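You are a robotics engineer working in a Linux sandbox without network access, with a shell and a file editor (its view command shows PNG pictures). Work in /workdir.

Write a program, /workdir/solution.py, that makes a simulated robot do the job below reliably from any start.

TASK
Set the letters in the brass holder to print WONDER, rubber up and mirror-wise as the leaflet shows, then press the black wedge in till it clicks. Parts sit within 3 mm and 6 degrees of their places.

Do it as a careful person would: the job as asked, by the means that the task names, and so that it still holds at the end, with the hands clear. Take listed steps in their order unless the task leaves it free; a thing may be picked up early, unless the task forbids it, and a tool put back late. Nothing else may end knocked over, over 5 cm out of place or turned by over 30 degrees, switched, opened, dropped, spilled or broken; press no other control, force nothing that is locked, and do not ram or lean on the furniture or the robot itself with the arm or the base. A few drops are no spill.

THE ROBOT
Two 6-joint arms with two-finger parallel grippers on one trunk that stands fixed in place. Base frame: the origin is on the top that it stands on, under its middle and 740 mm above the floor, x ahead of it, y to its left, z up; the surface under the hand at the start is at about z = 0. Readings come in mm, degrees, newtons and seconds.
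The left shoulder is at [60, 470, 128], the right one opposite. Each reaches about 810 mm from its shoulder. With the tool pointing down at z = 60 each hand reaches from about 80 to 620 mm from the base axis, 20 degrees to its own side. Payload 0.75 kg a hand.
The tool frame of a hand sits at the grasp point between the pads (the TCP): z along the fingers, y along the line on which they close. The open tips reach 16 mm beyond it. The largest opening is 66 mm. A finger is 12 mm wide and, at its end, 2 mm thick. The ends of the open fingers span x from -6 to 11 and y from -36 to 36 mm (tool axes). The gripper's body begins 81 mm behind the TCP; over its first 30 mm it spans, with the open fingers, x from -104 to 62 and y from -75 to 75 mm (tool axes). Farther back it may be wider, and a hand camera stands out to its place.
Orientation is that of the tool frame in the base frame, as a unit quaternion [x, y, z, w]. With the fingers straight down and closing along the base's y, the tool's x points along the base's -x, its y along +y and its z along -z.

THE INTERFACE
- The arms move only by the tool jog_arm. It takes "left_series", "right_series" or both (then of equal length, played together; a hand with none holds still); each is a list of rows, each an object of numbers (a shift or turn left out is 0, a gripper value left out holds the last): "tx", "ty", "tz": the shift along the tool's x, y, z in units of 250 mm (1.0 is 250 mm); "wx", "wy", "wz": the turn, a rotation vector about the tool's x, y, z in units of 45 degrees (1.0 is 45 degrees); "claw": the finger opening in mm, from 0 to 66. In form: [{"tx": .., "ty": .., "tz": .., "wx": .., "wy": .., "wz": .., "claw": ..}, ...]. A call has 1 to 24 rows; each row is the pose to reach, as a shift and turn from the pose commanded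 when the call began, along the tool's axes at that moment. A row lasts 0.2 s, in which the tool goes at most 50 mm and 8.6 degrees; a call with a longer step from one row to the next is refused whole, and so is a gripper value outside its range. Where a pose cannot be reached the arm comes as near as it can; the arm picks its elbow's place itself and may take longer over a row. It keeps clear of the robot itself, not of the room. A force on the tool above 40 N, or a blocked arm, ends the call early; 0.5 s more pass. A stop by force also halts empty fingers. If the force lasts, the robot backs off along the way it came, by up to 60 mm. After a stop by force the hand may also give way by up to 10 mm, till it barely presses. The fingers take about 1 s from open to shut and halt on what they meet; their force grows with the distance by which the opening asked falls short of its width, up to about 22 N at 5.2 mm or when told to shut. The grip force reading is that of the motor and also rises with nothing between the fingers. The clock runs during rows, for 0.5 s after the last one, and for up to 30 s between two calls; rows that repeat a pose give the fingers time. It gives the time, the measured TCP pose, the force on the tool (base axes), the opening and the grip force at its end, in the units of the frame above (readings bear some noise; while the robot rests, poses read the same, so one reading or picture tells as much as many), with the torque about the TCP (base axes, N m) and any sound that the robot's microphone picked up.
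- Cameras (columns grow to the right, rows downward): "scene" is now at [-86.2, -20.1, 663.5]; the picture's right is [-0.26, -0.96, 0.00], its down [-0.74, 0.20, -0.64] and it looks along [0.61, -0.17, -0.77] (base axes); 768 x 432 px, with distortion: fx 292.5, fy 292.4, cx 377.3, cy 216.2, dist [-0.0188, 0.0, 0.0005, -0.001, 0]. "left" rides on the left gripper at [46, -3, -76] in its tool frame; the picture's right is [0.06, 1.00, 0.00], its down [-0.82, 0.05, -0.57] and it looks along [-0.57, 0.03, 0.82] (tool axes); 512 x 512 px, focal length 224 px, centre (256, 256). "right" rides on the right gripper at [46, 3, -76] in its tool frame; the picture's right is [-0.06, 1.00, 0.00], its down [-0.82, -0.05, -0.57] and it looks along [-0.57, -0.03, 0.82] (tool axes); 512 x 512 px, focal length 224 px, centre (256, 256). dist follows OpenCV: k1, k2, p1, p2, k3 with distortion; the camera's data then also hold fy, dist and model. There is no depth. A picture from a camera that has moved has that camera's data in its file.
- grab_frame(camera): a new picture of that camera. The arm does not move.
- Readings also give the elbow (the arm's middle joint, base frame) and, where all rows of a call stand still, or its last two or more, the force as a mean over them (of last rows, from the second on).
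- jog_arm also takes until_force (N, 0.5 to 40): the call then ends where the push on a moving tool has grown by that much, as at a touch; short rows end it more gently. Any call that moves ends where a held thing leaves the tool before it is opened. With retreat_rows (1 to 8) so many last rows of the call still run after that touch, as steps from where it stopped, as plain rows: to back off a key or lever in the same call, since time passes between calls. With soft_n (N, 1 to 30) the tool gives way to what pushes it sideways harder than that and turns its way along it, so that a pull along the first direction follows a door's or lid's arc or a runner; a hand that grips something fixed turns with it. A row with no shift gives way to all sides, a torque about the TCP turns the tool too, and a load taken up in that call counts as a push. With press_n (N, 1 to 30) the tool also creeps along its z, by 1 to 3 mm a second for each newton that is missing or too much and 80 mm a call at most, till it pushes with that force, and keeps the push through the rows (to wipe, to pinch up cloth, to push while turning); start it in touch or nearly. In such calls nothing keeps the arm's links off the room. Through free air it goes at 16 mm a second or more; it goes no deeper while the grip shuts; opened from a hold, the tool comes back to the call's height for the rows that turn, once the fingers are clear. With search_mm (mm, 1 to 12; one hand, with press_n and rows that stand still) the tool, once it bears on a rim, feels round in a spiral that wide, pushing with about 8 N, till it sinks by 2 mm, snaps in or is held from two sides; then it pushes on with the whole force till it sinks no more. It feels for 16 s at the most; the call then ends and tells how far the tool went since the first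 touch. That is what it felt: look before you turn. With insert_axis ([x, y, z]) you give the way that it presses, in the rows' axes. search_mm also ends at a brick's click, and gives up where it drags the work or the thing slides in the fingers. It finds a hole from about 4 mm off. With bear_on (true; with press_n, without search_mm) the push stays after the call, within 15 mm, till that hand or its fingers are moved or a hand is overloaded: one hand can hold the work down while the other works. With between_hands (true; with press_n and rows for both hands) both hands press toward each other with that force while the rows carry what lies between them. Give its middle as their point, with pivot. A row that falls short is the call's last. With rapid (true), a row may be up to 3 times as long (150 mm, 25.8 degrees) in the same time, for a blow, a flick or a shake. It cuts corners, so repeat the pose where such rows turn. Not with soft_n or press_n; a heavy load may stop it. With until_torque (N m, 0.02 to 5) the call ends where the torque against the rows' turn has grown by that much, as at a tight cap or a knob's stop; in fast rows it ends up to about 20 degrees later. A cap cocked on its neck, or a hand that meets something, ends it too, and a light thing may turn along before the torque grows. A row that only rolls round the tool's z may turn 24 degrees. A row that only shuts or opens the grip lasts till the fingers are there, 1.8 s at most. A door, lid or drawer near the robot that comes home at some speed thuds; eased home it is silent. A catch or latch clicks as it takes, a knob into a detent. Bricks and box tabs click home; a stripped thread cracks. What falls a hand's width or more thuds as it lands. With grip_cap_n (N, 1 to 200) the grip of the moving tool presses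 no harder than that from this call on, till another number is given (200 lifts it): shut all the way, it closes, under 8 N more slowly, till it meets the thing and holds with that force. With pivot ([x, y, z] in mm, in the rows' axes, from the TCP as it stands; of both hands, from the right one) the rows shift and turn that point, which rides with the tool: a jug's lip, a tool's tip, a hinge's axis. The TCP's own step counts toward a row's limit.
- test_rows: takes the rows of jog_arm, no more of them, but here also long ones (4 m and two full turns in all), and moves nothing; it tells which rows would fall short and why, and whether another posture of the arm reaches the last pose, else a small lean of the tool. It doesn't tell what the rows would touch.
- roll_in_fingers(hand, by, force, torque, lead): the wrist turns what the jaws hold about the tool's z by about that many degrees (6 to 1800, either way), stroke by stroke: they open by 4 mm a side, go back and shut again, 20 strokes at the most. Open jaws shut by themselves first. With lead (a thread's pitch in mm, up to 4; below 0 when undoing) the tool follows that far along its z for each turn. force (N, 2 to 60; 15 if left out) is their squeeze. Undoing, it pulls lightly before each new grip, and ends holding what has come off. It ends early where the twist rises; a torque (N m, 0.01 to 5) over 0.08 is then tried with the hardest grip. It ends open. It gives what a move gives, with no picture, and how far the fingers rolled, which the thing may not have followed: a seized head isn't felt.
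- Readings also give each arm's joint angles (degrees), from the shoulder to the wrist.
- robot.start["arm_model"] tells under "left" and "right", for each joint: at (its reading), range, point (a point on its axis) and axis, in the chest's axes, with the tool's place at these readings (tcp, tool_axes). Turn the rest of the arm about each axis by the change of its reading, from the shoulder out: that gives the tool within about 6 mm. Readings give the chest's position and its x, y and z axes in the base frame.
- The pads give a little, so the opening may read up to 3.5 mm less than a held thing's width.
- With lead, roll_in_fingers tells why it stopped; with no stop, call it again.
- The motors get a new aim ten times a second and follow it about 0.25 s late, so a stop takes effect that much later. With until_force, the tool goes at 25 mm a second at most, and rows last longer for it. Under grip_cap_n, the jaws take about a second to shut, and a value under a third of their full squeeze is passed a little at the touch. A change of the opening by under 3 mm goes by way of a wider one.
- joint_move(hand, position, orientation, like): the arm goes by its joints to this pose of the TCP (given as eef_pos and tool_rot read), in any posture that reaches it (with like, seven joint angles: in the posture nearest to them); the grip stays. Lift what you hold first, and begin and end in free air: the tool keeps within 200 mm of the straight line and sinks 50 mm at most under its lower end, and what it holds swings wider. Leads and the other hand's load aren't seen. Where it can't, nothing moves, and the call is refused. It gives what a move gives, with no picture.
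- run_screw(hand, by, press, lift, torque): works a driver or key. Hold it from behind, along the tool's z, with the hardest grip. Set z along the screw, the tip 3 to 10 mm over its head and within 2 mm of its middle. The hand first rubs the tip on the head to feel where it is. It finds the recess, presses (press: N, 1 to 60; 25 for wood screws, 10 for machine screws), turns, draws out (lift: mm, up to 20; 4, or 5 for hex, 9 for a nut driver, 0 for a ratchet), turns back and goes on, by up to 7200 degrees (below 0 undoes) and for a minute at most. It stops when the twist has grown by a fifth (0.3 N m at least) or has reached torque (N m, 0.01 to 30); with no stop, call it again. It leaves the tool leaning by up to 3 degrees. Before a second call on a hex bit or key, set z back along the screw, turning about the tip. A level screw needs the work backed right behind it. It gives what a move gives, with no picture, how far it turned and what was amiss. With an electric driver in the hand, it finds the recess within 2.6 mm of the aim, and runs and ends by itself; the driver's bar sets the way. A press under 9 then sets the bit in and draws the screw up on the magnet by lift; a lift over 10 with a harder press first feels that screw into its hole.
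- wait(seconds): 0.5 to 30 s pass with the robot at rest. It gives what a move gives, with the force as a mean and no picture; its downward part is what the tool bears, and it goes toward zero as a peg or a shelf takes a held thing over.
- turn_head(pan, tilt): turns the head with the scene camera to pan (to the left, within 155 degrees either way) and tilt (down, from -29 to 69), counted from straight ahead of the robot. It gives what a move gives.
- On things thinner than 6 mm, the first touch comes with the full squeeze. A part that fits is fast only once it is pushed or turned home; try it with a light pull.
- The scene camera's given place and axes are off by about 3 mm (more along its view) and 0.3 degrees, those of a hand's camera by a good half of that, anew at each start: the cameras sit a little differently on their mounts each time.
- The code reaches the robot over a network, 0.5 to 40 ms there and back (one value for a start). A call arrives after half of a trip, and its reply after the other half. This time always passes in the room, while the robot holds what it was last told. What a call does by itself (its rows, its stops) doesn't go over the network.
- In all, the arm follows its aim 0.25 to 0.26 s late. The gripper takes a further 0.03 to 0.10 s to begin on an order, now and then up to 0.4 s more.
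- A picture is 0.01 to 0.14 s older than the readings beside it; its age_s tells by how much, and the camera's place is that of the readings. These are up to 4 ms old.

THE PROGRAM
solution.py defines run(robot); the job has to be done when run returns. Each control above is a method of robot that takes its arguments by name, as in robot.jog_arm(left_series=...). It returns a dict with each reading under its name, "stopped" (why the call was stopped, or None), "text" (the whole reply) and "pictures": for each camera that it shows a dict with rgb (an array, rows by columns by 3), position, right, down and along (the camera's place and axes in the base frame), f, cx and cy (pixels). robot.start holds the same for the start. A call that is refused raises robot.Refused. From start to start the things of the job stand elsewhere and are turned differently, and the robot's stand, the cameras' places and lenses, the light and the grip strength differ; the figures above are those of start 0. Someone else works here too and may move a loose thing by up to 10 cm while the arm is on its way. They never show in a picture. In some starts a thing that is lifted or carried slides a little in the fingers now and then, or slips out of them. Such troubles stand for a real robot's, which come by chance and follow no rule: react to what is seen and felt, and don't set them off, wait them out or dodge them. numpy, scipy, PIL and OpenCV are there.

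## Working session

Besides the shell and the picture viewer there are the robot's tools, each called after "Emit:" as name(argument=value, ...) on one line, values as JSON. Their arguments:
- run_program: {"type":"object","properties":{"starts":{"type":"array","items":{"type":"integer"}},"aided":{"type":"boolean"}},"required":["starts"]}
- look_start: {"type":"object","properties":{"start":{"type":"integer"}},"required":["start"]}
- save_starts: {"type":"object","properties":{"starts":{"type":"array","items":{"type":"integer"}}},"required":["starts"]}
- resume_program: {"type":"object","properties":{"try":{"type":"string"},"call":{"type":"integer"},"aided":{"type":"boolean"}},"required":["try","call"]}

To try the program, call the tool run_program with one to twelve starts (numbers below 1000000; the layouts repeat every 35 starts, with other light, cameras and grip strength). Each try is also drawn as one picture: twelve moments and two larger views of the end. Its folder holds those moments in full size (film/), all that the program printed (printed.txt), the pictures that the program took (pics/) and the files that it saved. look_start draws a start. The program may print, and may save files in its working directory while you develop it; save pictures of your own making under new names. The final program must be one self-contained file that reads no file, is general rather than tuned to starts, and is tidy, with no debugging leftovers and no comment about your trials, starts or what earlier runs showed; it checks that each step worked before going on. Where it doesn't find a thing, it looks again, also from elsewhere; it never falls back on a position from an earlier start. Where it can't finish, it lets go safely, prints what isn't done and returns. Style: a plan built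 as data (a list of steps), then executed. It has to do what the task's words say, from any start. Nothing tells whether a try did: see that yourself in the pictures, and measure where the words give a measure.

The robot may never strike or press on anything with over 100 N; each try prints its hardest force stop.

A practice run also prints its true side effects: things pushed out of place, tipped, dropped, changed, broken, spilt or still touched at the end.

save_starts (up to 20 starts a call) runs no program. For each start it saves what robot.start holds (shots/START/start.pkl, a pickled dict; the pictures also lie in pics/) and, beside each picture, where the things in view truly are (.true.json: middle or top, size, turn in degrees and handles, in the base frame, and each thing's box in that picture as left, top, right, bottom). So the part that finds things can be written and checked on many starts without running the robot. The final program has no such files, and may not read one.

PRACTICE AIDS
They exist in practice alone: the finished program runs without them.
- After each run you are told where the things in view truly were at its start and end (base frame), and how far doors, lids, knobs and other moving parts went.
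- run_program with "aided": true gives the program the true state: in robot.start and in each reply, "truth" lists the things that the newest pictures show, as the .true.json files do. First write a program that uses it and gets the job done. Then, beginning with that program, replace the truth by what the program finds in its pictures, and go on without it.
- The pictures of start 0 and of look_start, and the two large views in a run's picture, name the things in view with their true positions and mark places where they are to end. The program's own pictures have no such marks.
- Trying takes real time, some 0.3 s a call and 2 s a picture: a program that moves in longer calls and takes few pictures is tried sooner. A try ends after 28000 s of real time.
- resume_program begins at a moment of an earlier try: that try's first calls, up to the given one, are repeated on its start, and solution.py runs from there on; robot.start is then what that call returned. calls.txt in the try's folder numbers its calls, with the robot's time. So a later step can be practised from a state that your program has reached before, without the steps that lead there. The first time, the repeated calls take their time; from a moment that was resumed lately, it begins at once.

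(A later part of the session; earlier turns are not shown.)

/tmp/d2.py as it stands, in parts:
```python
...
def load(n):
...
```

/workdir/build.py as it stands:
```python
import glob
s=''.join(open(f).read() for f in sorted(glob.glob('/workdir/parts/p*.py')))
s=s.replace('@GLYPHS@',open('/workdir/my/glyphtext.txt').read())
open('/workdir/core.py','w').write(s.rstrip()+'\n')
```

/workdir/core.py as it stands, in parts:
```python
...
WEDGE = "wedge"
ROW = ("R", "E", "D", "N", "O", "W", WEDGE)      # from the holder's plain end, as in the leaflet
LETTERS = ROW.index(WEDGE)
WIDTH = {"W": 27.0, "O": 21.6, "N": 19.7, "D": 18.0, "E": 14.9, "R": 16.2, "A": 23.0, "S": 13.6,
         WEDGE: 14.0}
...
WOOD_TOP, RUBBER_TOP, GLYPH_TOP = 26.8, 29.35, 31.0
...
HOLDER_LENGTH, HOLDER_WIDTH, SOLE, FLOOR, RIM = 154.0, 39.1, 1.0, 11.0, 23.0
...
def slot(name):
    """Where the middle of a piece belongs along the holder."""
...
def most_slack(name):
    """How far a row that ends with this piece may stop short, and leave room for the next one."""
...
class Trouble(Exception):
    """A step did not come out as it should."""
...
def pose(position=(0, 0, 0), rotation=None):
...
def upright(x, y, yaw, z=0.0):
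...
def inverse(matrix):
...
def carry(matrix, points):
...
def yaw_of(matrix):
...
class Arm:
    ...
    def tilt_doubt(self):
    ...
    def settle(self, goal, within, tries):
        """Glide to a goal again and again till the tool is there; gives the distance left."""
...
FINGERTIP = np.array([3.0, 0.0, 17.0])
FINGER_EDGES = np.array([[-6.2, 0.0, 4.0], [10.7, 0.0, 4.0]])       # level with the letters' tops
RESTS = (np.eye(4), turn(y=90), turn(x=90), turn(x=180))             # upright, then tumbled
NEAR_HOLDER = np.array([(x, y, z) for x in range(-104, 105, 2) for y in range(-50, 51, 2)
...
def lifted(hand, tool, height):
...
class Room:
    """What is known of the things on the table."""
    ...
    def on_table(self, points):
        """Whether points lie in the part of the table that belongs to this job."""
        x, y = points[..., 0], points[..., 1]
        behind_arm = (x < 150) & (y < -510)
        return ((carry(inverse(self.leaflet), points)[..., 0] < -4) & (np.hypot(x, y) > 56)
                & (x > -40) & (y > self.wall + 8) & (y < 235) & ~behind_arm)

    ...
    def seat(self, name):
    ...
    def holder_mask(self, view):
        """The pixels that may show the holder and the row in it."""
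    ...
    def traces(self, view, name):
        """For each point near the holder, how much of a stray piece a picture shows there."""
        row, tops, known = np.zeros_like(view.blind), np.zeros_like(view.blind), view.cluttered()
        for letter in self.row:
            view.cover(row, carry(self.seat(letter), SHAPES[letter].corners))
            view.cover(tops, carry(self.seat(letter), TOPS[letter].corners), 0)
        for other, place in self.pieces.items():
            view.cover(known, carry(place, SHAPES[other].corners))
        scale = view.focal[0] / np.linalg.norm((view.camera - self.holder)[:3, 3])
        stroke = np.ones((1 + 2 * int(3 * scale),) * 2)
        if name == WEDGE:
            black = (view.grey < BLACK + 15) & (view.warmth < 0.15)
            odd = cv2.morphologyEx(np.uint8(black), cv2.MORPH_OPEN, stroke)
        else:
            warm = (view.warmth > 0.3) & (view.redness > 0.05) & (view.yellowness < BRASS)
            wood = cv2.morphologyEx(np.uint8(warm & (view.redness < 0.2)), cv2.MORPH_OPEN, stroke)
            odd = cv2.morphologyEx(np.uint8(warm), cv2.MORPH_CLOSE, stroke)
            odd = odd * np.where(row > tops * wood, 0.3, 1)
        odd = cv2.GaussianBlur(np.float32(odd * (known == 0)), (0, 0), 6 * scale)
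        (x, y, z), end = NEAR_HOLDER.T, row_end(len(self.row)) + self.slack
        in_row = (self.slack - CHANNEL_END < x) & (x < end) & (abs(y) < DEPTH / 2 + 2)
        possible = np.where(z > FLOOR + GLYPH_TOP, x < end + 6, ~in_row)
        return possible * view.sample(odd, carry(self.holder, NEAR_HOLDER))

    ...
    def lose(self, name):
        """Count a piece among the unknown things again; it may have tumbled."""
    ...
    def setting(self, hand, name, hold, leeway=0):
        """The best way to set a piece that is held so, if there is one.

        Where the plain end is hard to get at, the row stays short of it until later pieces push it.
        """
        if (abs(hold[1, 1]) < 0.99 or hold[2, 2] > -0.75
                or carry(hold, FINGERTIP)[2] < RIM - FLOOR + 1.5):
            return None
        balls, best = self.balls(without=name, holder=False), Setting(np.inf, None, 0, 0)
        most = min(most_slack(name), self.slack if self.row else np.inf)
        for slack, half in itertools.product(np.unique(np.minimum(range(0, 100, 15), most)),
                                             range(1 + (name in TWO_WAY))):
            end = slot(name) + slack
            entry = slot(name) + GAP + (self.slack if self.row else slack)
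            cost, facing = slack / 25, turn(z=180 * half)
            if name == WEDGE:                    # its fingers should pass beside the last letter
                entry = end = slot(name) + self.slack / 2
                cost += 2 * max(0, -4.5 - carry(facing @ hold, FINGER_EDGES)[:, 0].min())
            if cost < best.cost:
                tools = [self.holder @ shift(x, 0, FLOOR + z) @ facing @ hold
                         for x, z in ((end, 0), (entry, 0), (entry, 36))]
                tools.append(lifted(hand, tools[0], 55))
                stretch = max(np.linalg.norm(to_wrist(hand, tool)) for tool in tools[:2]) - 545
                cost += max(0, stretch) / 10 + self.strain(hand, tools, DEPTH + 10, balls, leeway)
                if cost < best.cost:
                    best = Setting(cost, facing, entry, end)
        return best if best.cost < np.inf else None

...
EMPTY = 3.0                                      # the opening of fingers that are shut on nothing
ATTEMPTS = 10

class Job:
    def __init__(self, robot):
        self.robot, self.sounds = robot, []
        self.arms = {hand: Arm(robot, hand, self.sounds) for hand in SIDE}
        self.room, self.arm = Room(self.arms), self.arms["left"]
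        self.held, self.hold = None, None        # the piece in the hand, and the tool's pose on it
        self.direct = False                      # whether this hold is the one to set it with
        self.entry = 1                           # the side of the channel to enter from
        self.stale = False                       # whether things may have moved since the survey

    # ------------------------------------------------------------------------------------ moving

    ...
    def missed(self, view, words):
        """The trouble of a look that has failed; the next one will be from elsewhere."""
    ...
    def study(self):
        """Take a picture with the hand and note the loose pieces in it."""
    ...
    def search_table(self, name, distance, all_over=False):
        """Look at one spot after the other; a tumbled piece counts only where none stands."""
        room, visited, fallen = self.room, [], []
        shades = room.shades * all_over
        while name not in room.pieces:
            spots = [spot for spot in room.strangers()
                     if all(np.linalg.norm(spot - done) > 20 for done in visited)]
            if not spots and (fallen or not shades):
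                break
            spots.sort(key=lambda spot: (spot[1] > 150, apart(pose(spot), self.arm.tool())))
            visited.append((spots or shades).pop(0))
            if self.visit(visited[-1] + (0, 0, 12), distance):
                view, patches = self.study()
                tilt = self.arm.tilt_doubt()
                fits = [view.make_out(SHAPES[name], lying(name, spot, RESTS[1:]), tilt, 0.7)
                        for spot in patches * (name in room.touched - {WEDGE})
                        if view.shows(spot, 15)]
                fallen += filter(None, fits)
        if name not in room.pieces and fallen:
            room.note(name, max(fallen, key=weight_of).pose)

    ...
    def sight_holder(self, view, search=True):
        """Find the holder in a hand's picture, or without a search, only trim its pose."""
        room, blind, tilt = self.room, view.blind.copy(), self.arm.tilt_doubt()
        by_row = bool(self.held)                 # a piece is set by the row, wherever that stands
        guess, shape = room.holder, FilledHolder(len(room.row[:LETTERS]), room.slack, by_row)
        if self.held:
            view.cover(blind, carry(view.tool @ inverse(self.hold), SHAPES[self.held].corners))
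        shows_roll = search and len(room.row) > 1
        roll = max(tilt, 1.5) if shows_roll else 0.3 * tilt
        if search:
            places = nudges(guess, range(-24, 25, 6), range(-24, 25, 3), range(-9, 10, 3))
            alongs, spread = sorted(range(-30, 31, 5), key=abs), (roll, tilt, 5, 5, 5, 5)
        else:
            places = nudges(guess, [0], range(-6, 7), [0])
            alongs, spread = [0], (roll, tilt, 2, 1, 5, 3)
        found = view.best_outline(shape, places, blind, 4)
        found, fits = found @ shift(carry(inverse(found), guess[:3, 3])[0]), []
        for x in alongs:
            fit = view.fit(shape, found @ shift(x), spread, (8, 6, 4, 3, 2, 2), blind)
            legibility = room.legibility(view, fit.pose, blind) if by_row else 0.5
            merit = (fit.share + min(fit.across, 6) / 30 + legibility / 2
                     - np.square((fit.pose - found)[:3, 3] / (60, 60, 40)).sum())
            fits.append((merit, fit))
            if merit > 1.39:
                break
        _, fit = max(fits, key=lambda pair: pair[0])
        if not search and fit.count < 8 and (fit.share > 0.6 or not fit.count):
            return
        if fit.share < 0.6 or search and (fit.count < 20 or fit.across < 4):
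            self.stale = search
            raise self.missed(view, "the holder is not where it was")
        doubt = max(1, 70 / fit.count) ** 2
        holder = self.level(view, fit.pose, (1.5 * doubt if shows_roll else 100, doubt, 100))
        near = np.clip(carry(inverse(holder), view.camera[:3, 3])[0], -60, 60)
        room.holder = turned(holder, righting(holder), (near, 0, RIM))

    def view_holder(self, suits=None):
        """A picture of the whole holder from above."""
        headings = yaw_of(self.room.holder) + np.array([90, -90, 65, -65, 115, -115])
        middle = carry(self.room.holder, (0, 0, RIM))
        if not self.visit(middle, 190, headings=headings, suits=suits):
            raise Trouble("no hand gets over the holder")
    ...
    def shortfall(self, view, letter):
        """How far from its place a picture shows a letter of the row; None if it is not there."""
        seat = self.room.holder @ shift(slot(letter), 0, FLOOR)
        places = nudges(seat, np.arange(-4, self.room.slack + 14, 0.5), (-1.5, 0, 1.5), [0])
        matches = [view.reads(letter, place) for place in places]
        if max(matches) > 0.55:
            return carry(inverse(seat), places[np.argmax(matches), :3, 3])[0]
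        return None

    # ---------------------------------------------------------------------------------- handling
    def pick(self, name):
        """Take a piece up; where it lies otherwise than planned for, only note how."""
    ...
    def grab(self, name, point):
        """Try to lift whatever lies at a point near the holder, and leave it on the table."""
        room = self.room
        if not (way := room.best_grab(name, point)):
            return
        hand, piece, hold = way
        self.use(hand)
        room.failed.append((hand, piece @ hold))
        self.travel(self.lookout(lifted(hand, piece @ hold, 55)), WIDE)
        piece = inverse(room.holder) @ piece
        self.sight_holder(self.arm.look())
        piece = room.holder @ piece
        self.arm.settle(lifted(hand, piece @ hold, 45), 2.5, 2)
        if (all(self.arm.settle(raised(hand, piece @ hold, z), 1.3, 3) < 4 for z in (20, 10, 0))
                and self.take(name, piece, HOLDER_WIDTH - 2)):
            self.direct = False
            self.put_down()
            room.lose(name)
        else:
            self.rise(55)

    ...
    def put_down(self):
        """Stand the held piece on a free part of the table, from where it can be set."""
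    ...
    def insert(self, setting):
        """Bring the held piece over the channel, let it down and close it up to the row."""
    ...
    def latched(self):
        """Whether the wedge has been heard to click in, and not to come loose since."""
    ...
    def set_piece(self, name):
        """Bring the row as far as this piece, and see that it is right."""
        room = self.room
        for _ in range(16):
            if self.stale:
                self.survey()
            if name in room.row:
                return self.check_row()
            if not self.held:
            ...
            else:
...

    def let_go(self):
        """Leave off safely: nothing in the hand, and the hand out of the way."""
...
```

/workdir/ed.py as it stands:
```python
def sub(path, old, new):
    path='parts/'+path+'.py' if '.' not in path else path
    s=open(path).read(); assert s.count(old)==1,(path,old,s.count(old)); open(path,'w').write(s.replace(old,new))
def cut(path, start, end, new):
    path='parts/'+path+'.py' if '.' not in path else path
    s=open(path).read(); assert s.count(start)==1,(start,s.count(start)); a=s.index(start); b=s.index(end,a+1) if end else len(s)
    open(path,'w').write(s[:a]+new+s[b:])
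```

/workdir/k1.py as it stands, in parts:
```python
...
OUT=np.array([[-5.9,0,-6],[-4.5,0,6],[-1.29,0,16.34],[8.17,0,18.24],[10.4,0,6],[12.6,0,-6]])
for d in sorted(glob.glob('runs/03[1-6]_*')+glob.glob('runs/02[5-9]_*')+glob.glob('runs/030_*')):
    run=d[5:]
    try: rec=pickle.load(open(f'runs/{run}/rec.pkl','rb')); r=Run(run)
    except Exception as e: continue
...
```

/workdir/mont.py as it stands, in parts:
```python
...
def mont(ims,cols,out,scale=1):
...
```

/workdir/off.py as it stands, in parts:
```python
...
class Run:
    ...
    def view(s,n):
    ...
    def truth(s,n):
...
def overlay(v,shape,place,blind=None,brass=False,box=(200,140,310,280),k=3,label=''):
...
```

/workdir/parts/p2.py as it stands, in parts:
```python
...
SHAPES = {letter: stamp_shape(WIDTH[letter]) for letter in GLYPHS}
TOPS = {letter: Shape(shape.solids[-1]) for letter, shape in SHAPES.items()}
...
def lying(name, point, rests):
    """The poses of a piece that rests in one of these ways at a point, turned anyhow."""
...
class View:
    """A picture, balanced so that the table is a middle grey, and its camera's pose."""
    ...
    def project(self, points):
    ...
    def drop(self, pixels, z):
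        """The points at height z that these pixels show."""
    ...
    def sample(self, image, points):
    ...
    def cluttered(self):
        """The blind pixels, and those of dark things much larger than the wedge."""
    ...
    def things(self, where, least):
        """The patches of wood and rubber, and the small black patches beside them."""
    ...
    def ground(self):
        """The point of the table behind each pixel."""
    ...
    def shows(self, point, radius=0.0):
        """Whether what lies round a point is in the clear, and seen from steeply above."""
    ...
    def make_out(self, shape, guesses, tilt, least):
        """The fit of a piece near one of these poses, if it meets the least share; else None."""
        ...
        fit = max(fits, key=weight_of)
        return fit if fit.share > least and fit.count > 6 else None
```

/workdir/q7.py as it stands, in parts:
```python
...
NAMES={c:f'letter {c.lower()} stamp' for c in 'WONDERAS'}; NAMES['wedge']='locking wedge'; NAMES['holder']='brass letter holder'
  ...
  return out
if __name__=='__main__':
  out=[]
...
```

View /workdir/my/m1.png

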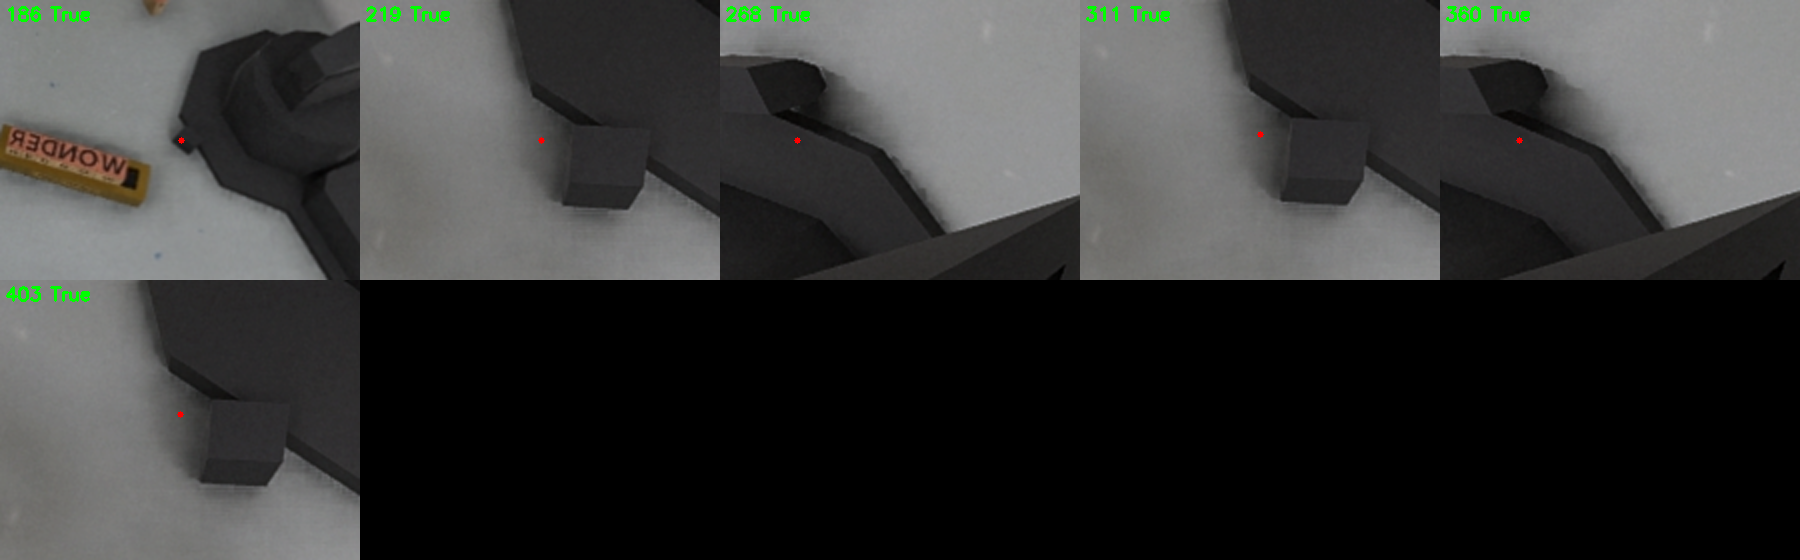

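```bash
cd /workdir && cat > k3.py <<'E'
from q7 import *
r=Run('36.136'); ims=[]
for n in (219,311,403):
    v=r.view(n); room=Room(r.arms); room.leaflet=upright(480,-200,0); room.wall=-650
    where=room.on_table(v.ground())&(v.blind==0)
    warm,dark=v.things(where,90); spots=[v.drop(p,16).mean(0) for p in dark]; print(n,[(len(p),s) for p,s in zip(dark,spots)])
    im=np.uint8(np.clip(v.rgb[...,::-1],0,255)).copy(); im[v.cluttered()>0,0]=200
    for p in dark: im[p[:,1],p[:,0],2]=255
    ims.append(im[:330])
    for s in spots:
        for shape in (SHAPES[WEDGE],TOPS[WEDGE]):
            f=v.make_out(shape,lying(WEDGE,s,RESTS[:1]),1,0.0); print('  ',v.shows(s,16),f and (f.pose[:3,3],round(yaw_of(f.pose)),f[1:]))
mont(ims,3,'my/m1.png',1)
E
python3 k3.py
```

```text
219 [(616, array([  50.7, -347.7,   16. ])), (1119, array([  69.4, -280. ,   16. ])), (309, array([39.5, 25.9, 16. ]))]
   True (array([  50.2, -353.3,    0.2]), 111, (np.float64(0.875), np.int64(7), np.int64(6), np.float64(0.27190312448503096)))
   True None
   True None
   True (array([  54.9, -271.3,    4. ]), 27, (np.float64(0.47058823529411764), np.int64(8), np.int64(5), np.float64(0.90202951528105)))
   False None
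   False (array([40.3, 40.3,  0.1]), 90, (np.float64(0.7), np.int64(7), np.int64(7), np.float64(0.5622835128021302)))
311 [(552, array([  51. , -347.1,   16. ])), (1156, array([  69.6, -279.9,   16. ])), (275, array([38.8, 25.1, 16. ]))]
   True (array([  50.3, -353.4,   -0.2]), 111, (np.float64(0.875), np.int64(7), np.int64(7), np.float64(0.28236598082406106)))
   True (array([  49.6, -346.5,    3.6]), 112, (np.float64(0.5333333333333333), np.int64(8), np.int64(6), np.float64(0.768900790638233)))
   True None
   True (array([  54. , -271.6,    1.1]), 12, (np.float64(0.4117647058823529), np.int64(7), np.int64(5), np.float64(0.9997630688188098)))
   False None
   False (array([40.4, 39. ,  0.1]), 90, (np.float64(0.7), np.int64(7), np.int64(7), np.float64(0.5526040100305623)))
403 [(576, array([  51. , -346.9,   16. ])), (1203, array([  70.5, -278.5,   16. ])), (337, array([39.9, 26.5, 16. ]))]
   True (array([  50.3, -353. ,   -0.3]), 112, (np.float64(0.875), np.int64(7), np.int64(7), np.float64(0.28796014213313337)))
   True (array([  49.8, -346.4,    2.7]), 112, (np.float64(0.5), np.int64(8), np.int64(6), np.float64(0.7843987711121468)))
   True None
   True (array([  53.3, -267.4,   -7.5]), 6, (np.float64(0.4117647058823529), np.int64(7), np.int64(5), np.float64(0.9887618361056073)))
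   False None
   False None
```

View /workdir/my/m1.png

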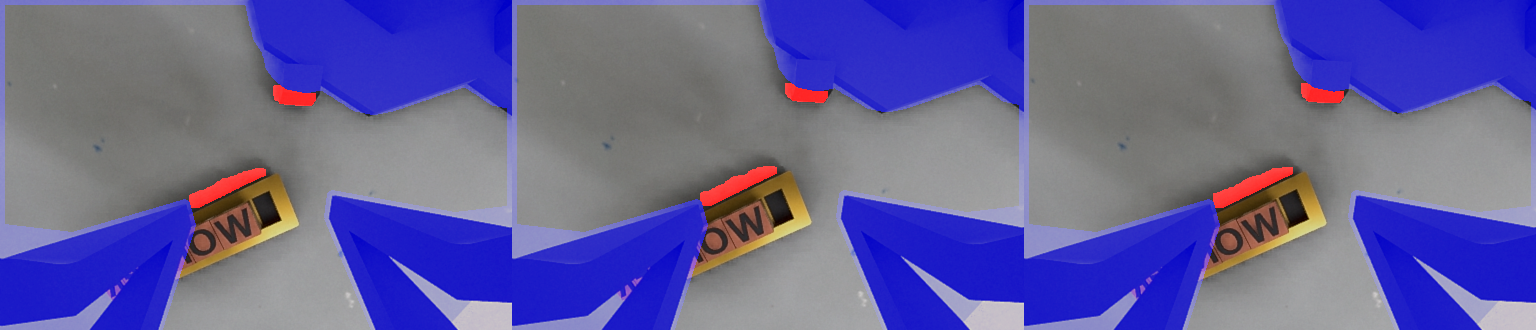

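```bash
cd /workdir && cat > k4.py <<'E'
from q7 import *
r=Run('36.136'); ims=[]
for n in (219,311,403,467,472):
    v=r.view(n); room=Room(r.arms); room.leaflet=upright(480,-200,0); room.wall=-650
    where=room.on_table(v.ground())&(v.blind==0)
    warm,dark=v.things(where,90); spots=[v.drop(p,16).mean(0) for p in dark]; cl=v.cluttered
    for s in spots:
      if not v.shows(s,16): continue
      for name,b in (('clutter',cl),('plain',lambda: v.blind)):
        v.cluttered=b
        for shape in (SHAPES[WEDGE],TOPS[WEDGE]):
            f=v.make_out(shape,lying(WEDGE,s,RESTS[:1]),1,0.0); print(n,s,name,shape is TOPS[WEDGE],f and (f.pose[:3,3],round(yaw_of(f.pose)),np.round(f[1:],2).tolist()))
E
python3 k4.py; ls w*.py; head -30 w17.py
```

```text
219 [  50.7 -347.7   16. ] clutter False (array([  50.2, -353.3,    0.2]), 111, [0.88, 7.0, 6.0, 0.27])
219 [  50.7 -347.7   16. ] clutter True None
219 [  50.7 -347.7   16. ] plain False (array([  50.1, -353.7,   -0.9]), 111, [0.36, 8.0, 6.0, 0.99])
219 [  50.7 -347.7   16. ] plain True (array([  49.2, -346.1,    6.7]), 112, [0.34, 10.0, 6.0, 1.03])
219 [  69.4 -280.    16. ] clutter False None
219 [  69.4 -280.    16. ] clutter True (array([  54.9, -271.3,    4. ]), 27, [0.47, 8.0, 5.0, 0.9])
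219 [  69.4 -280.    16. ] plain False None
219 [  69.4 -280.    16. ] plain True (array([  54.9, -271.3,    4. ]), 27, [0.47, 8.0, 5.0, 0.9])
311 [  51.  -347.1   16. ] clutter False (array([  50.3, -353.4,   -0.2]), 111, [0.88, 7.0, 7.0, 0.28])
311 [  51.  -347.1   16. ] clutter True (array([  49.6, -346.5,    3.6]), 112, [0.53, 8.0, 6.0, 0.77])
311 [  51.  -347.1   16. ] plain False (array([  50.3, -353.4,   -0.3]), 111, [0.35, 8.0, 7.0, 1.01])
311 [  51.  -347.1   16. ] plain True (array([  49.6, -346.5,    3.8]), 112, [0.28, 8.0, 6.0, 1.12])
311 [  69.6 -279.9   16. ] clutter False None
311 [  69.6 -279.9   16. ] clutter True (array([  54. , -271.6,    1.1]), 12, [0.41, 7.0, 5.0, 1.0])
311 [  69.6 -279.9   16. ] plain False None
311 [  69.6 -279.9   16. ] plain True (array([  54. , -271.6,    1.1]), 12, [0.41, 7.0, 5.0, 1.0])
403 [  51.  -346.9   16. ] clutter False (array([  50.3, -353. ,   -0.3]), 112, [0.88, 7.0, 7.0, 0.29])
403 [  51.  -346.9   16. ] clutter True (array([  49.8, -346.4,    2.7]), 112, [0.5, 8.0, 6.0, 0.78])
403 [  51.  -346.9   16. ] plain False (array([  50.4, -353. ,   -0.4]), 112, [0.35, 8.0, 7.0, 1.01])
403 [  51.  -346.9   16. ] plain True (array([  48.5, -347.6,    0.4]), 113, [0.31, 9.0, 6.0, 1.07])
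403 [  70.5 -278.5   16. ] clutter False None
403 [  70.5 -278.5   16. ] clutter True (array([  53.3, -267.4,   -7.5]), 6, [0.41, 7.0, 5.0, 0.99])
403 [  70.5 -278.5   16. ] plain False None
403 [  70.5 -278.5   16. ] plain True (array([  53.3, -267.4,   -7.5]), 6, [0.41, 7.0, 5.0, 0.99])
467 [  54.9 -347.5   16. ] clutter False (array([  52.9, -349.7,   -0.1]), 111, [0.88, 7.0, 5.0, 0.22])
467 [  54.9 -347.5   16. ] clutter True (array([  52.7, -348.1,    1.8]), 111, [0.73, 8.0, 5.0, 0.46])
467 [  54.9 -347.5   16. ] plain False (array([  52.9, -349.7,    0.1]), 111, [0.5, 7.0, 5.0, 0.77])
467 [  54.9 -347.5   16. ] plain True (array([  52.7, -348.1,    1.7]), 111, [0.53, 9.0, 5.0, 0.74])
467 [  91.9 -252.8   16. ] clutter False None
467 [  91.9 -252.8   16. ] clutter True None
467 [  91.9 -252.8   16. ] plain False None
467 [  91.9 -252.8   16. ] plain True None
472 [  59.9 -349.9   16. ] clutter False (array([  55.7, -351.7,   -1.6]), 111, [0.8, 12.0, 6.0, 0.4])
472 [  59.9 -349.9   16. ] clutter True (array([  55.7, -351.6,   -1.6]), 111, [0.82, 14.0, 8.0, 0.36])
472 [  59.9 -349.9   16. ] plain False (array([  55.7, -351.7,   -1.8]), 110, [0.52, 12.0, 6.0, 0.79])
472 [  59.9 -349.9   16. ] plain True (array([  56.4, -351.4,    2.8]), 111, [0.69, 18.0, 14.0, 0.53])
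472 [  62.9 -297.2   16. ] clutter False (array([  60. , -298.3,   -0.9]), 138, [0.4, 8.0, 8.0, 0.91])
472 [  62.9 -297.2   16. ] clutter True (array([  49. , -288.1,   -4.4]), 139, [0.57, 13.0, 7.0, 0.74])
472 [  62.9 -297.2   16. ] plain False (array([  60. , -298.3,   -0.9]), 138, [0.4, 8.0, 8.0, 0.91])
472 [  62.9 -297.2   16. ] plain True (array([  49. , -288.1,   -4.4]), 139, [0.57, 13.0, 7.0, 0.74])
472 [ 112.4 -243.    16. ] clutter False None
472 [ 112.4 -243.    16. ] clutter True None
472 [ 112.4 -243.    16. ] plain False None
472 [ 112.4 -243.    16. ] plain True None
w1.py
w10.py
w11.py
w12.py
w13.py
w14.py
w15.py
w16.py
w17.py
w2.py
w3.py
w4.py
w5.py
w6.py
w7.py
w8.py
w9.py
import pickle,numpy as np,collections
F=pickle.load(open('my/wedgefeat2.pkl','rb'))
def sym(k,h,yaw):
    a=(h-yaw+90*(k==1)+180)%360-180
    return '+' if abs(a-90)<25 else '-' if abs(a+90)<25 else '?'
def test(name,f):
    G=collections.OrderedDict(); bad=collections.Counter()
    for run,n,dist,k,yaw,R in F:
        i=np.argmax(f(R))
        if k in(1,2): G.setdefault((run,k,yaw),[]).append(sym(k,R[i,1],yaw) if R[i,0]==k else 'x')
        elif R[i,0]!=k: bad[k,int(R[i,0])]+=1
    print(name,'minority',sum(len(v)-max(v.count('+'),v.count('-')) for v in G.values()),dict(bad),' '.join(''.join(v) for k,v in G.items()) if 'S' in name else '')
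test('weight S',lambda R:R[:,3]*np.sqrt(R[:,4]))
for j,nm in enumerate(['raw1.5','raw3','raw7','re1.5','re3','re7']):
    c=5+2*j
    test(nm+' mean',lambda R:-R[:,c])
    test(nm+' sum.7',lambda R:(0.7-R[:,c])*R[:,c+1])
    test(nm+' sum.9',lambda R:(0.9-R[:,c])*R[:,c+1])
    test(nm+' sqrt'+' S'*(j==4),lambda R:(1-R[:,c])*np.sqrt(R[:,c+1]))
```

```bash
cd /workdir && cat > k5.py <<'E'
from q7 import *
r=Run('36.136'); ims=[]
for n,s in ((219,(50.7,-347.7,16)),(467,(54.9,-347.5,16)),(472,(59.9,-349.9,16))):
    v=r.view(n); s=np.array(s); p=np.int32(v.project(s)); box=(p[0]-50,p[1]-60,p[0]+50,p[1]+40)
    f=v.make_out(SHAPES[WEDGE],lying(WEDGE,s,RESTS[:1]),1,0.0); v.rgb=v.rgb*1.7
    ims.append(overlay(v,SHAPES[WEDGE],f.pose,box=box,k=5,label=str(n))); print(v.camera[:3,3])
mont(ims,3,'my/m1.png',1)
E
python3 k5.py; grep -A3 "^ *472 " runs/036_start136/res.txt | cut -c1-200 | head; grep "^467" runs/036_start136/res.txt | cut -c1-250
```

```text
[  54.9 -294.   180.5]
[  62.8 -324.2  188.5]
[  59.9 -342.5  141.6]
472   488   sight_piece -> [  58.3 -353.4   -1.1] [ -0.    0.  113.2] true [  70. -354.    0.] [  0.   0. 115.]
475   493   take -> wedge True w 24.8
476   493     SLID [-0.5 -0.5 -1.1] [-0.1  2.4  0.3] {}
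476   493  pick -> wedge right w 24.8 direct 0 hold [ 4.7 -2.8 32.2] pitch 22
467   486   study -> A(162,-19,-91) S(230,-409,89) wedge(58,-353,112) strangers [] off [ 0.   0.4  0.4 -3.3  0.7 -0.7]
467   486     fit make_out 0.82 n9 a5 [-0.6 -0.1  1.3] [0.3 0.  1.1]
467   486   sight_piece -> [  57.4 -350.7    1.3] [ -0.    0.  113.4] true [  70. -354.    0.] [  0.   0. 115.]
```

View /workdir/my/m1.png

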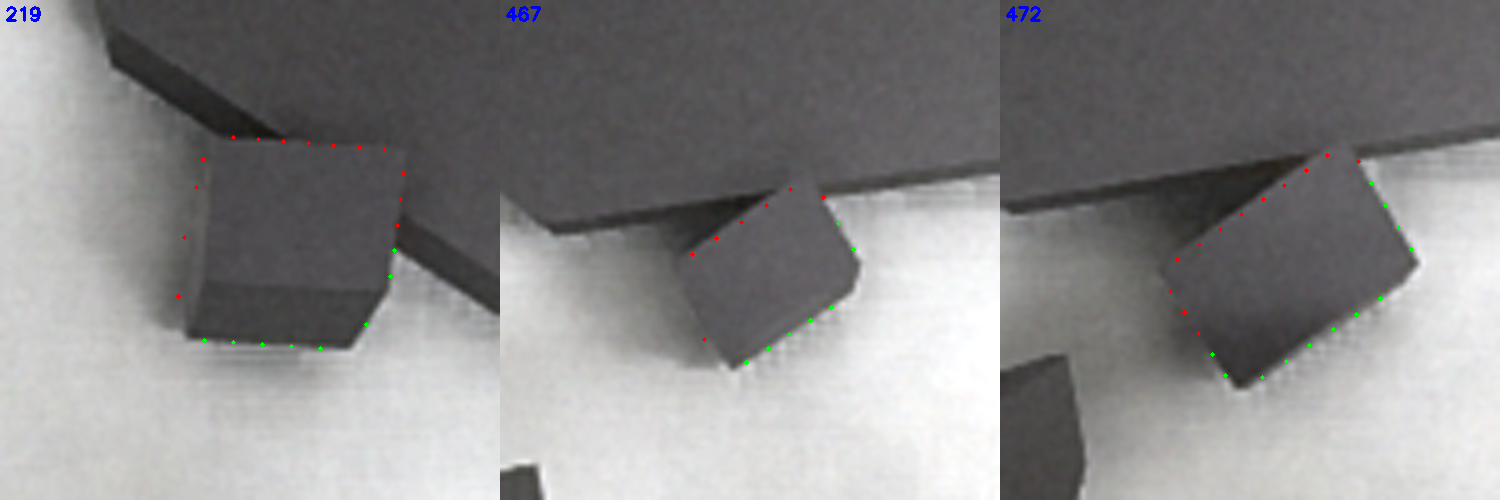

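```bash
cd /workdir && cat > k6.py <<'E'
from q7 import *
import glob,inspect,textwrap,core
from multiprocessing import Pool
src=textwrap.dedent(inspect.getsource(View.make_out)).replace('fit.count > 6','fit.count > 3'); exec(src,core.__dict__); View.make_out=core.make_out
def one(d):
    run=d[5:]; r=Run(run); out=[]; rec=pickle.load(open(f'runs/{run}/rec.pkl','rb')); H=[(q[0],q[4]) for q in rec]
    studies=[int(l.split()[0]) for l in r.lines if 'study ->' in l]
    for n in studies:
        if n not in r.F: continue
        v=r.view(n); room=Room(r.arms); room.leaflet=upright(480,-200,0); room.wall=-600
        st=min(H,key=lambda h:abs(h[0]-n))[1]; room.holder=st['holder']; room.row=st['row']; room.slack=st['slack']
        warm,dark=v.things(room.on_table(v.ground())&(v.blind==0)&~room.holder_mask(v),90)
        W=r.truth(n).get(NAMES['wedge'])
        for s in [v.drop(p,16).mean(0) for p in dark]:
            if v.shows(s,16):
                f=v.make_out(SHAPES[WEDGE],lying(WEDGE,s,RESTS[:1]),2,0.7)
                if f:
                    core_=0.7*SHAPES[WEDGE].corners+0.3*SHAPES[WEDGE].middle
                    if v.sample(v.warmth,carry(f.pose,core_)).mean()<0.15:
                        true=W is not None and np.hypot(*(f.pose[:2,3]-W['centre'][:2]))<30
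                        out.append((run,n,bool(true),int(f.count),round(float(f.share),2),f.pose[:2,3].round().tolist()))
    return out
if __name__=='__main__':
    with Pool(2) as p: O=sum(p.map(one,sorted(glob.glob('runs/03[1-6]_*')),1),[])
    print(len(O)); print('false',[o for o in O if not o[2]]); print('true, few',[o for o in O if o[2] and o[3]<10])
E
time python3 k6.py
```

```text
274
false [('031_start14', 228, False, 9, 0.75, [-14.0, 59.0]), ('035_start119', 68, False, 6, 1.0, [-15.0, 57.0]), ('035_start120', 231, False, 9, 0.82, [335.0, -207.0])]
true, few [('031_start10', 86, True, 9, 1.0, [268.0, -127.0]), ('031_start10', 125, True, 7, 1.0, [267.0, -123.0]), ('031_start10', 644, True, 7, 0.78, [154.0, -407.0]), ('031_start14', 103, True, 6, 0.86, [261.0, -125.0]), ('031_start14', 245, True, 9, 0.75, [258.0, -126.0]), ('031_start14', 254, True, 9, 0.75, [258.0, -126.0]), ('032_start11', 117, True, 7, 0.78, [388.0, 73.0]), ('032_start11', 158, True, 9, 0.82, [388.0, 71.0]), ('032_start11', 238, True, 6, 0.75, [388.0, 73.0]), ('032_start11', 384, True, 7, 0.78, [388.0, 72.0]), ('032_start4', 201, True, 9, 1.0, [427.0, -313.0]), ('032_start8', 142, True, 7, 1.0, [452.0, 21.0]), ('032_start8', 168, True, 9, 1.0, [452.0, 22.0]), ('033_start1', 562, True, 8, 1.0, [319.0, 4.0]), ('033_start5', 17, True, 9, 1.0, [306.0, -79.0]), ('034_start105', 117, True, 9, 1.0, [285.0, -385.0]), ('034_start109', 102, True, 9, 1.0, [427.0, -313.0]), ('034_start110', 15, True, 8, 1.0, [304.0, -81.0]), ('035_start123', 483, True, 8, 0.73, [173.0, -439.0]), ('035_start125', 79, True, 8, 1.0, [238.0, 50.0]), ('036_start136', 219, True, 7, 0.88, [50.0, -353.0]), ('036_start136', 311, True, 7, 0.88, [50.0, -353.0]), ('036_start136', 403, True, 7, 0.88, [50.0, -353.0]), ('036_start136',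 467, True, 7, 0.88, [53.0, -350.0])]
real	2m53.773s
user	2m33.785s
sys	0m7.243s
```

```bash
cd /workdir && python3 - <<'E'
import json,glob,numpy as np
m=[]
for f in glob.glob('shots/*/pics/*scene*.true.json')+glob.glob('shots/*/*.true.json'):
    j=json.load(open(f)); L=j if isinstance(j,list) else j.get('things',[])
    for t in L:
        if 'stamp' in t['name'] or 'wedge' in t['name']: m.append((round(float(np.hypot(*t['centre'][:2]))),t['name'],f.split('/')[1]))
print(sorted(set(m))[:6])
E
cat > /tmp/e.py <<'E'
import sys; sys.path.insert(0,'/workdir')
from ed import *
sub('p4','''FINGER_EDGES = np.array([[-6.2, 0.0, 4.0], [10.7, 0.0, 4.0]])       # level with the letters' tops
''','''FINGER_EDGES = np.array([[-6.2, 0, 4], [10.7, 0, 4], [-1.5, 0, 16], [8.2, 0, 18]])   # by the row
''')
sub('p4','''            if name == WEDGE:                    # its fingers should pass beside the last letter
                entry = end = slot(name) + self.slack / 2
                cost += 2 * max(0, -4.5 - carry(facing @ hold, FINGER_EDGES)[:, 0].min())
''','''            if name == WEDGE:
                entry = end = slot(name) + self.slack / 2
            if name == WEDGE or self.row and self.slack - slack > 5:
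                overhang = -carry(facing @ hold, FINGER_EDGES)[:, 0].min() - WIDTH[name] / 2
                cost += 2 * max(0, overhang + 2.5)       # the piece should meet the row, no finger
''')
sub('p5','''        self.stale = False                       # whether things may have moved since the survey
''','''        self.stale = False                       # whether things may have moved since the survey
        self.checked = []                        # the row as it was last seen to be right
''')
sub('p5','''                view, patches = self.study()
                tilt = self.arm.tilt_doubt()
''','''                view, patches = self.study()
                room.failed.append((self.arm.hand, view.tool))
                tilt = self.arm.tilt_doubt()
''')
sub('p5','''        """How far from its place a picture shows a letter of the row; None if it is not there."""
''','''        """How far from its place a picture shows a letter of the row; infinite if it doesn't."""
''')
sub('p5','''            return carry(inverse(seat), places[np.argmax(matches), :3, 3])[0]
        return None
''','''            return carry(inverse(seat), places[np.argmax(matches), :3, 3])[0]
        return np.inf
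''')
sub('p5','''        self.arm.settle(lifted(hand, piece @ hold, 45), 2.5, 2)
        if (all(''','''        self.arm.settle(lifted(hand, piece @ hold, 45), 2.5, 2)
        self.direct = False
        if (all(''')
sub('p5','''            self.direct = False
            self.put_down()
''','''            self.put_down()
''')
cut('p5','''            if name in room.row:
                return self.check_row()''','''    def let_go(self):''','''            if self.held:
                setting = self.direct and room.setting(self.arm.hand, self.held, self.hold, 8)
                if setting:
                    self.insert(setting)
                else:
                    self.put_down()
            elif room.row != self.checked:
                self.check_row()
            elif name in room.row:
                return
            else:
                self.pick(ROW[len(room.row)])
        raise Trouble(f"the {name} cannot be brought to the holder")

    def check_row(self):
        """See that the letters are there and leave room; if not, the last one has to come out."""
        room, last = self.room, self.room.row[-1]
        if last == WEDGE and not self.latched():
            room.lose(room.row.pop())
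            raise Trouble("the wedge has come loose")
        for _ in range(2):
            view = self.view_holder()
            shorts = {letter: self.shortfall(view, letter) for letter in room.row[:LETTERS]
                      if view.shows(carry(room.seat(letter), (0, 0, GLYPH_TOP)), 9)}
            if max(shorts.values(), default=0) <= most_slack(last) + 4.5:
                room.slack, self.checked = max(0.0, shorts.get(last, room.slack)), list(room.row)
                return
            trouble = self.missed(view, f"the {max(shorts, key=shorts.get)} is not in its place")
        if last != WEDGE:
            room.lose(room.row.pop())
            self.checked = []
            if shorts.get(last, np.inf) < np.inf:
                self.grab(last, carry(room.holder, (slot(last) + shorts[last], 0, FLOOR + 20)))
        raise trouble

''')
sub('p5','ATTEMPTS = 10','ATTEMPTS = 12')
sub('p5','''        for _ in range(16):
            if self.stale:''','''        for _ in range(20):
            if self.stale:''')
E
python3 /tmp/e.py && cat > sab_push.py <<'E'
def sabotage(R):
    global FINGER_EDGES
    st=Room.setting; E=FINGER_EDGES
    def setting(s,hand,name,hold,leeway=0):
        global FINGER_EDGES
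        FINGER_EDGES=E if name==WEDGE or DONE else np.zeros((1,3))+(3,0,4)
        return st(s,hand,name,hold,leeway)
    Room.setting=setting
    g=Job.grab
    def grab(s,*a): DONE.append(1); return g(s,*a)
    Job.grab=grab
DONE=[]
E
cat mk.sh; ./mk.sh sab_push.py; awk 'length>100' core.py
```

```text
[(107, 'locking wedge', '21'), (125, 'letter d stamp', '14'), (145, 'letter w stamp', '2'), (158, 'letter e stamp', '14'), (169, 'letter a stamp', '7'), (173, 'letter e stamp', '15')]
#!/bin/bash
# mk.sh [extra]: dev solution = core + harness (+ sabotage file)
cd /workdir && python3 build.py && cat core.py harness.py $1 > solution.py && python3 -c "import ast;ast.parse(open('solution.py').read())"
```

```bash
cd /workdir && python3 - <<'E'
from ed import *
sub('p4','(np.hypot(x, y) > 56)','(np.hypot(x, y) > 70)')
E
./mk.sh sab_push.py
```

```text
(no output)
```

Emit:
run_program(starts=[134], aided=true)

```text
start 134: the program ran to its end; ended at 453 s after 255 calls; force stops 0; side effects: none; picture: runs/037_start134/film.png
truly, at the start (base frame, mm): brass letter holder middle [429.0, 42.0, 12.0], turned -170.0 degrees; letter r stamp middle [377.0, -221.0, 16.0], turned -131.0 degrees; letter e stamp middle [442.0, -213.0, 16.0], turned -67.0 degrees; letter d stamp middle [174.0, 5.0, 16.0], turned -126.0 degrees; letter n stamp middle [291.0, -207.0, 16.0], turned 0.0 degrees; letter o stamp middle [176.0, -142.0, 16.0], turned -9.0 degrees; letter w stamp middle [299.0, -109.0, 16.0], turned -36.0 degrees; locking wedge middle [363.0, -284.0, 14.0], turned -15.0 degrees; letter a stamp middle [268.0, -20.0, 16.0], turned -90.0 degrees; brass finial middle [413.0, 220.0, 15.0], turned -90.0 degrees; letter s stamp middle [338.0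, -410.0, 16.0], turned -90.0 degrees; brass finial middle [413.0, 270.0, 15.0], turned -90.0 degrees; shrine column middle [423.0, 335.0, 69.0], turned -90.0 degrees; shrine roof middle [298.0, 320.0, 22.0], turned -90.0 degrees; leaflet middle [621.0, -169.0, 133.0], turned -90.0 degrees; shrine column middle [423.0, 395.0, 69.0], turned -90.0 degrees
truly, at the end (base frame, mm): brass letter holder middle [430.0, 43.0, 12.0], turned -170.0 degrees; letter r stamp middle [487.0, 53.0, 27.0], turned -170.0 degrees; letter e stamp middle [472.0, 50.0, 27.0], turned -169.0 degrees; letter d stamp middle [455.0, 47.0, 27.0], turned -169.0 degrees; letter n stamp middle [437.0, 44.0, 27.0], turned -169.0 degrees; letter o stamp middle [417.0, 40.0, 27.0], turned -169.0 degrees; letter w stamp middle [393.0, 36.0, 27.0], turned -169.0 degrees; locking wedge middle [371.0, 32.0, 25.0], turned 10.0 degrees; shrine column middle [423.0, 395.0, 69.0], turned -90.0 degrees; shrine column middle [423.0, 335.0, 69.0], turned -90.0 degrees; letter s stamp middle [338.0, -410.0, 16.0], turned -90.0 degrees; shrine plinth middle [318.0, 545.0, 10.0], turned -90.0 degrees; column stand middle [423.0, 365.0, 10.0], turned -90.0 degrees; leaflet middle [627.0, 545.0, 133.0], turned -90.0 degrees; shrine roof middle [298.0, 320.0, 22.0], turned -90.0 degrees; brass finial middle [413.0, 270.0, 15.0], turned -90.0 degrees
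WONDER is set and the wedge has clicked.
calls 255 clock 452.6 cpu 23
```

```bash
cd /workdir && grep -v "fit \|study\|survey\|sight_piece" runs/037_start134/res.txt | cut -c1-170 | sed -n 1,75p; sed -i "s/runs\/03\[1-6\]_\*/runs\/03[1-9]_*/" k1.py; python3 k1.py | tail -7
```

```text
 10    15  sight_holder -> [432.7  49.7   6.3] [-0.   0.   9.4] 
 10    15  pick R
 23    33   take -> R True w 15.4
 24    33     SLID [ 0.3 -1.3  1.3] [ 0.9 -0.5 -0.1] {}
 24    33  pick -> R right w 15.4 direct 0 hold [ 0.   5.6 31.8] pitch 1
 24    33  put_down R
 27    41     SLID [-0.1  0.7 -2.5] [-0.3  0.6 -0.4] {}
 29    45     push piece [281.2 104.4  -6.5] [  -1.1   -0.6 -111.4] F [-1.3 -2.1  0.5] w 15.4
 30    46     push piece [280.9 103.9  -8.3] [  -0.1   -0.3 -111.4] F [2.2 3.1 1.2] w 15.4
 31    47     push piece [280.4 102.8  -8.2] [  -0.9   -0.4 -111.4] F [-0.4 -0.7  7.8] w 15.4
 34    51  put_down -> A(266,-15,-89) D(170,10,-125) W(297,-102,-35) O(172,-136,171) N(292,-204,179) R(230,-90,77) strangers [(334, -401), (359, -275), (437, -199)]
 34    51  pick R
 46    75   take -> R True w 20.9
 47    75     SLID [-0.9 -0.1  1.2] [-0.6  1.2  0.3] {}
 47    75  pick -> R left w 20.9 direct 1 hold [ 5.4 -0.3 31.7] pitch 10
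 47    75  insert R cost 3.4 slack 60 entry 67
 51    88   sight_holder -> piece [ 45.5 -11.3  71. ] [ 0.4 -0.4  1.1] TRUE R dxyz [ 45.5 -10.9  71. ] yaw 1 tilt 1
 55    92   sight_holder -> piece [67.3  4.9 29.2] [ 5.1 -0.1 -0.3] TRUE R dxyz [67.2  2.6 28. ] yaw 0 tilt 4
 59    97     push piece [66.6  4.4 23.4] [ 5.2  0.3 -0.1] F [-1.1  1.4  0.7] w 20.9
 60    98     push piece [66.5  3.9 22. ] [ 5.7  0.6 -0.2] F [ 0.7 -0.9  7.2] w 20.9
 61   100     push piece [68.  -0.4 21.3] [ 4.8 -0.3 -0.1] F [0.9 1.9 0.2] w 20.9
 62   101     push piece [68.6  0.8 17.4] [ 3.9 -0.3 -0.2] F [ 1.2 -2.   0.6] w 20.9
 63   103     push piece [67.3  0.7 10.2] [ 0.1 -0.  -0.1] F [ 2.4 -4.9  2. ] w 20.9
 64   106     push piece [57.3  0.7 10.3] [ 0.  -0.  -0.1] F [ 2.4 -3.9  0.3] w 20.9
 71   124  sight_holder -> [427.6  38.3   0.3] [   0.     0.  -171.5] 
 71   124  check_row -> slack 57.0 TRUE R dxyz [56.6  0.3 11. ] yaw 0 tilt 0
 71   124  pick E
 82   145   take -> E True w 20.9
 83   145     SLID [1.9 0.3 0.8] [ 0.3 -0.9 -0.1] {}
 83   145  pick -> E right w 20.9 direct 1 hold [ 3.6 -0.2 31.7] pitch -37
 83   145  insert E cost 2.3 slack 57 entry 64
 85   149   sight_holder -> piece [100.4   7.   64.1] [-0.3 -0.4 -0.4] TRUE E dxyz [99.2  7.4 63. ] yaw -1 tilt 2
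 89   154   sight_holder -> piece [64.3  4.1 29.8] [ 5.5 -0.3  0. ] TRUE E dxyz [63.8  2.4 28. ] yaw 0 tilt 6
 91   156     push piece [63.9  2.  21.5] [4.5 0.4 0.2] F [-0.8 -3.2  0.7] w 20.7
 92   157     push piece [64.4  0.7 18.1] [4.1 0.7 0.4] F [-2.3 -4.4  0.2] w 20.7
 93   159     push piece [62.8  0.4 15.4] [ 5.2 -0.  -0. ] F [3.  5.7 0.8] w 20.7
 94   161     push piece [62.2  0.4 12.9] [3.2 0.  0.1] F [-3.2 -4.7 -0.6] w 20.7
 95   164     push piece [54.  -0.1 12. ] [-0.1 -0.2 -0.1] F [2.9 3.3 1.4] w 20.7
101   177  sight_holder -> [430.6  45.6   2.6] [   0.    -0.  -169.8] 
101   177  check_row -> slack 54.5 TRUE E dxyz [53.2  0.2 11. ] yaw 0 tilt 0
101   177  pick D
112   198   take -> D True w 20.7
113   198  pick -> D left w 20.7 direct 1 hold [ 4.5  0.  32.6] pitch 0
113   198  insert D cost 4.3 slack 51 entry 62
115   201   sight_holder -> piece [58.  -7.8 67.3] [0.2 0.1 2.2] TRUE D dxyz [55.8 -7.2 69. ] yaw 2 tilt 1
118   204   sight_holder -> piece [61.2  3.2 29. ] [ 4.8 -0.1 -0.1] TRUE D dxyz [60.3  1.2 30. ] yaw 0 tilt 4
122   209     push piece [60.8  3.8 21.1] [ 5.4  0.2 -0. ] F [-1.1  1.1  2.7] w 20.7
123   210     push piece [60.7  4.  21.1] [ 5.5  0.2 -0. ] F [ 1.3 -0.8  4.6] w 20.7
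124   211     push piece [60.6 -0.6 20.6] [ 4.7  0.1 -0. ] F [-1.   2.6  0.2] w 20.7
125   213     push piece [62.1  0.5 18.7] [3.8 0.3 0.1] F [ 0.5 -1.3  1.7] w 20.7
126   214     push piece [62.   0.7 10.6] [-0.2  0.1 -0. ] F [ 2.  -4.1  0. ] w 20.7
127   217     push piece [47.4  0.4  9.9] [-0.4 -0.1  0.3] F [ 3.6 -4.5  0.2] w 20.7
133   231  sight_holder -> [427.2  39.7   0.1] [   0.     0.  -171.1] 
133   231  check_row -> slack 47.0 TRUE D dxyz [45.8 -0.3 11. ] yaw 0 tilt 0
133   231  pick N
143   251   take -> N True w 20.7
144   251  pick -> N right w 20.7 direct 1 hold [-10.3  -0.1  28. ] pitch 35
144   251  insert N cost 1.0 slack 15 entry 54
147   261   sight_holder -> piece [58.9  6.5 63.4] [ -0.4   0.1 177.9] TRUE N dxyz [57.8  7.4 65. ] yaw -2 tilt 1
151   265   sight_holder -> piece [52.3  3.1 29.1] [   0.5    8.  -179.8] TRUE N dxyz [52.8  2.2 31. ] yaw 0 tilt 6
153   268     push piece [53.   2.9 21.2] [  0.5  -6.9 179.9] F [-2.2 -2.2  0.2] w 20.7
154   268     push piece [53.6  3.2 19.4] [  -0.3    6.9 -179.8] F [-0.7 -0.5  1.3] w 20.7
155   270     push piece [54.6 -0.5 15.5] [  0.1  -8.  179.8] F [1.9 4.  0.7] w 20.7
156   271     push piece [53.3 -0.5 12.1] [ -0.2  -6.6 179.6] F [-0.4 -0.4 -0.1] w 20.7
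158   278     push piece [12.6 -0.4 11.5] [   0.3    0.4 -179.8] F [4.1 4.2 2. ] w 20.7
164   291  sight_holder -> [432.6  47.6   3.1] [  -0.     0.  -170.2] 
164   291  check_row -> slack 15.5 TRUE N dxyz [14.8 -0.2 11. ] yaw 0 tilt 0
164   291  pick O
171   304   take -> O True w 20.9
172   304  pick -> O right w 20.9 direct 1 hold [-8.9 -0.2 27.7] pitch 35
172   304  insert O cost 1.0 slack 2 entry 22
176   315   sight_holder -> piece [20.6  0.2 65.8] [ -3.    0.1 179.6] TRUE O dxyz [19.7  0.4 66. ] yaw 0 tilt 2
178   318     settle left 2.3 of 2.0 after 2
180   320   sight_holder -> piece [20.5  4.2 30.5] [ -0.3  -7.9 179.6] TRUE O dxyz [22.1  3.  30. ] yaw 0 tilt 6
183   324     push piece [22.1  3.  22.9] [  0.5  -7.  179.7] F [-2.  -1.8  0.5] w 20.7
034_start79 143 E pushed 30 overhang 0.1 at z 29 pitch -0 cam -1.0 tilts [0]
034_start79 215 D pushed 11 overhang -0.3 at z 29 pitch -0 cam -1.0 tilts [0, 0]
036_start134 70 E pushed 36 overhang 0.4 at z 18 pitch -37 cam 1.0 tilts [90]
037_start134 89 E pushed 4 overhang -0.3 at z 19 pitch -37 cam 1.0 tilts [0]
037_start134 118 D pushed 7 overhang -2.7 at z 29 pitch 0 cam -1.0 tilts [0, 0]
037_start134 151 N pushed 32 overhang -3.0 at z 18 pitch 35 cam -1.0 tilts [0, 0, 0]
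037_start134 180 O pushed 14 overhang -2.8 at z 18 pitch 36 cam -1.0 tilts [0, 0, 0, 0]
```

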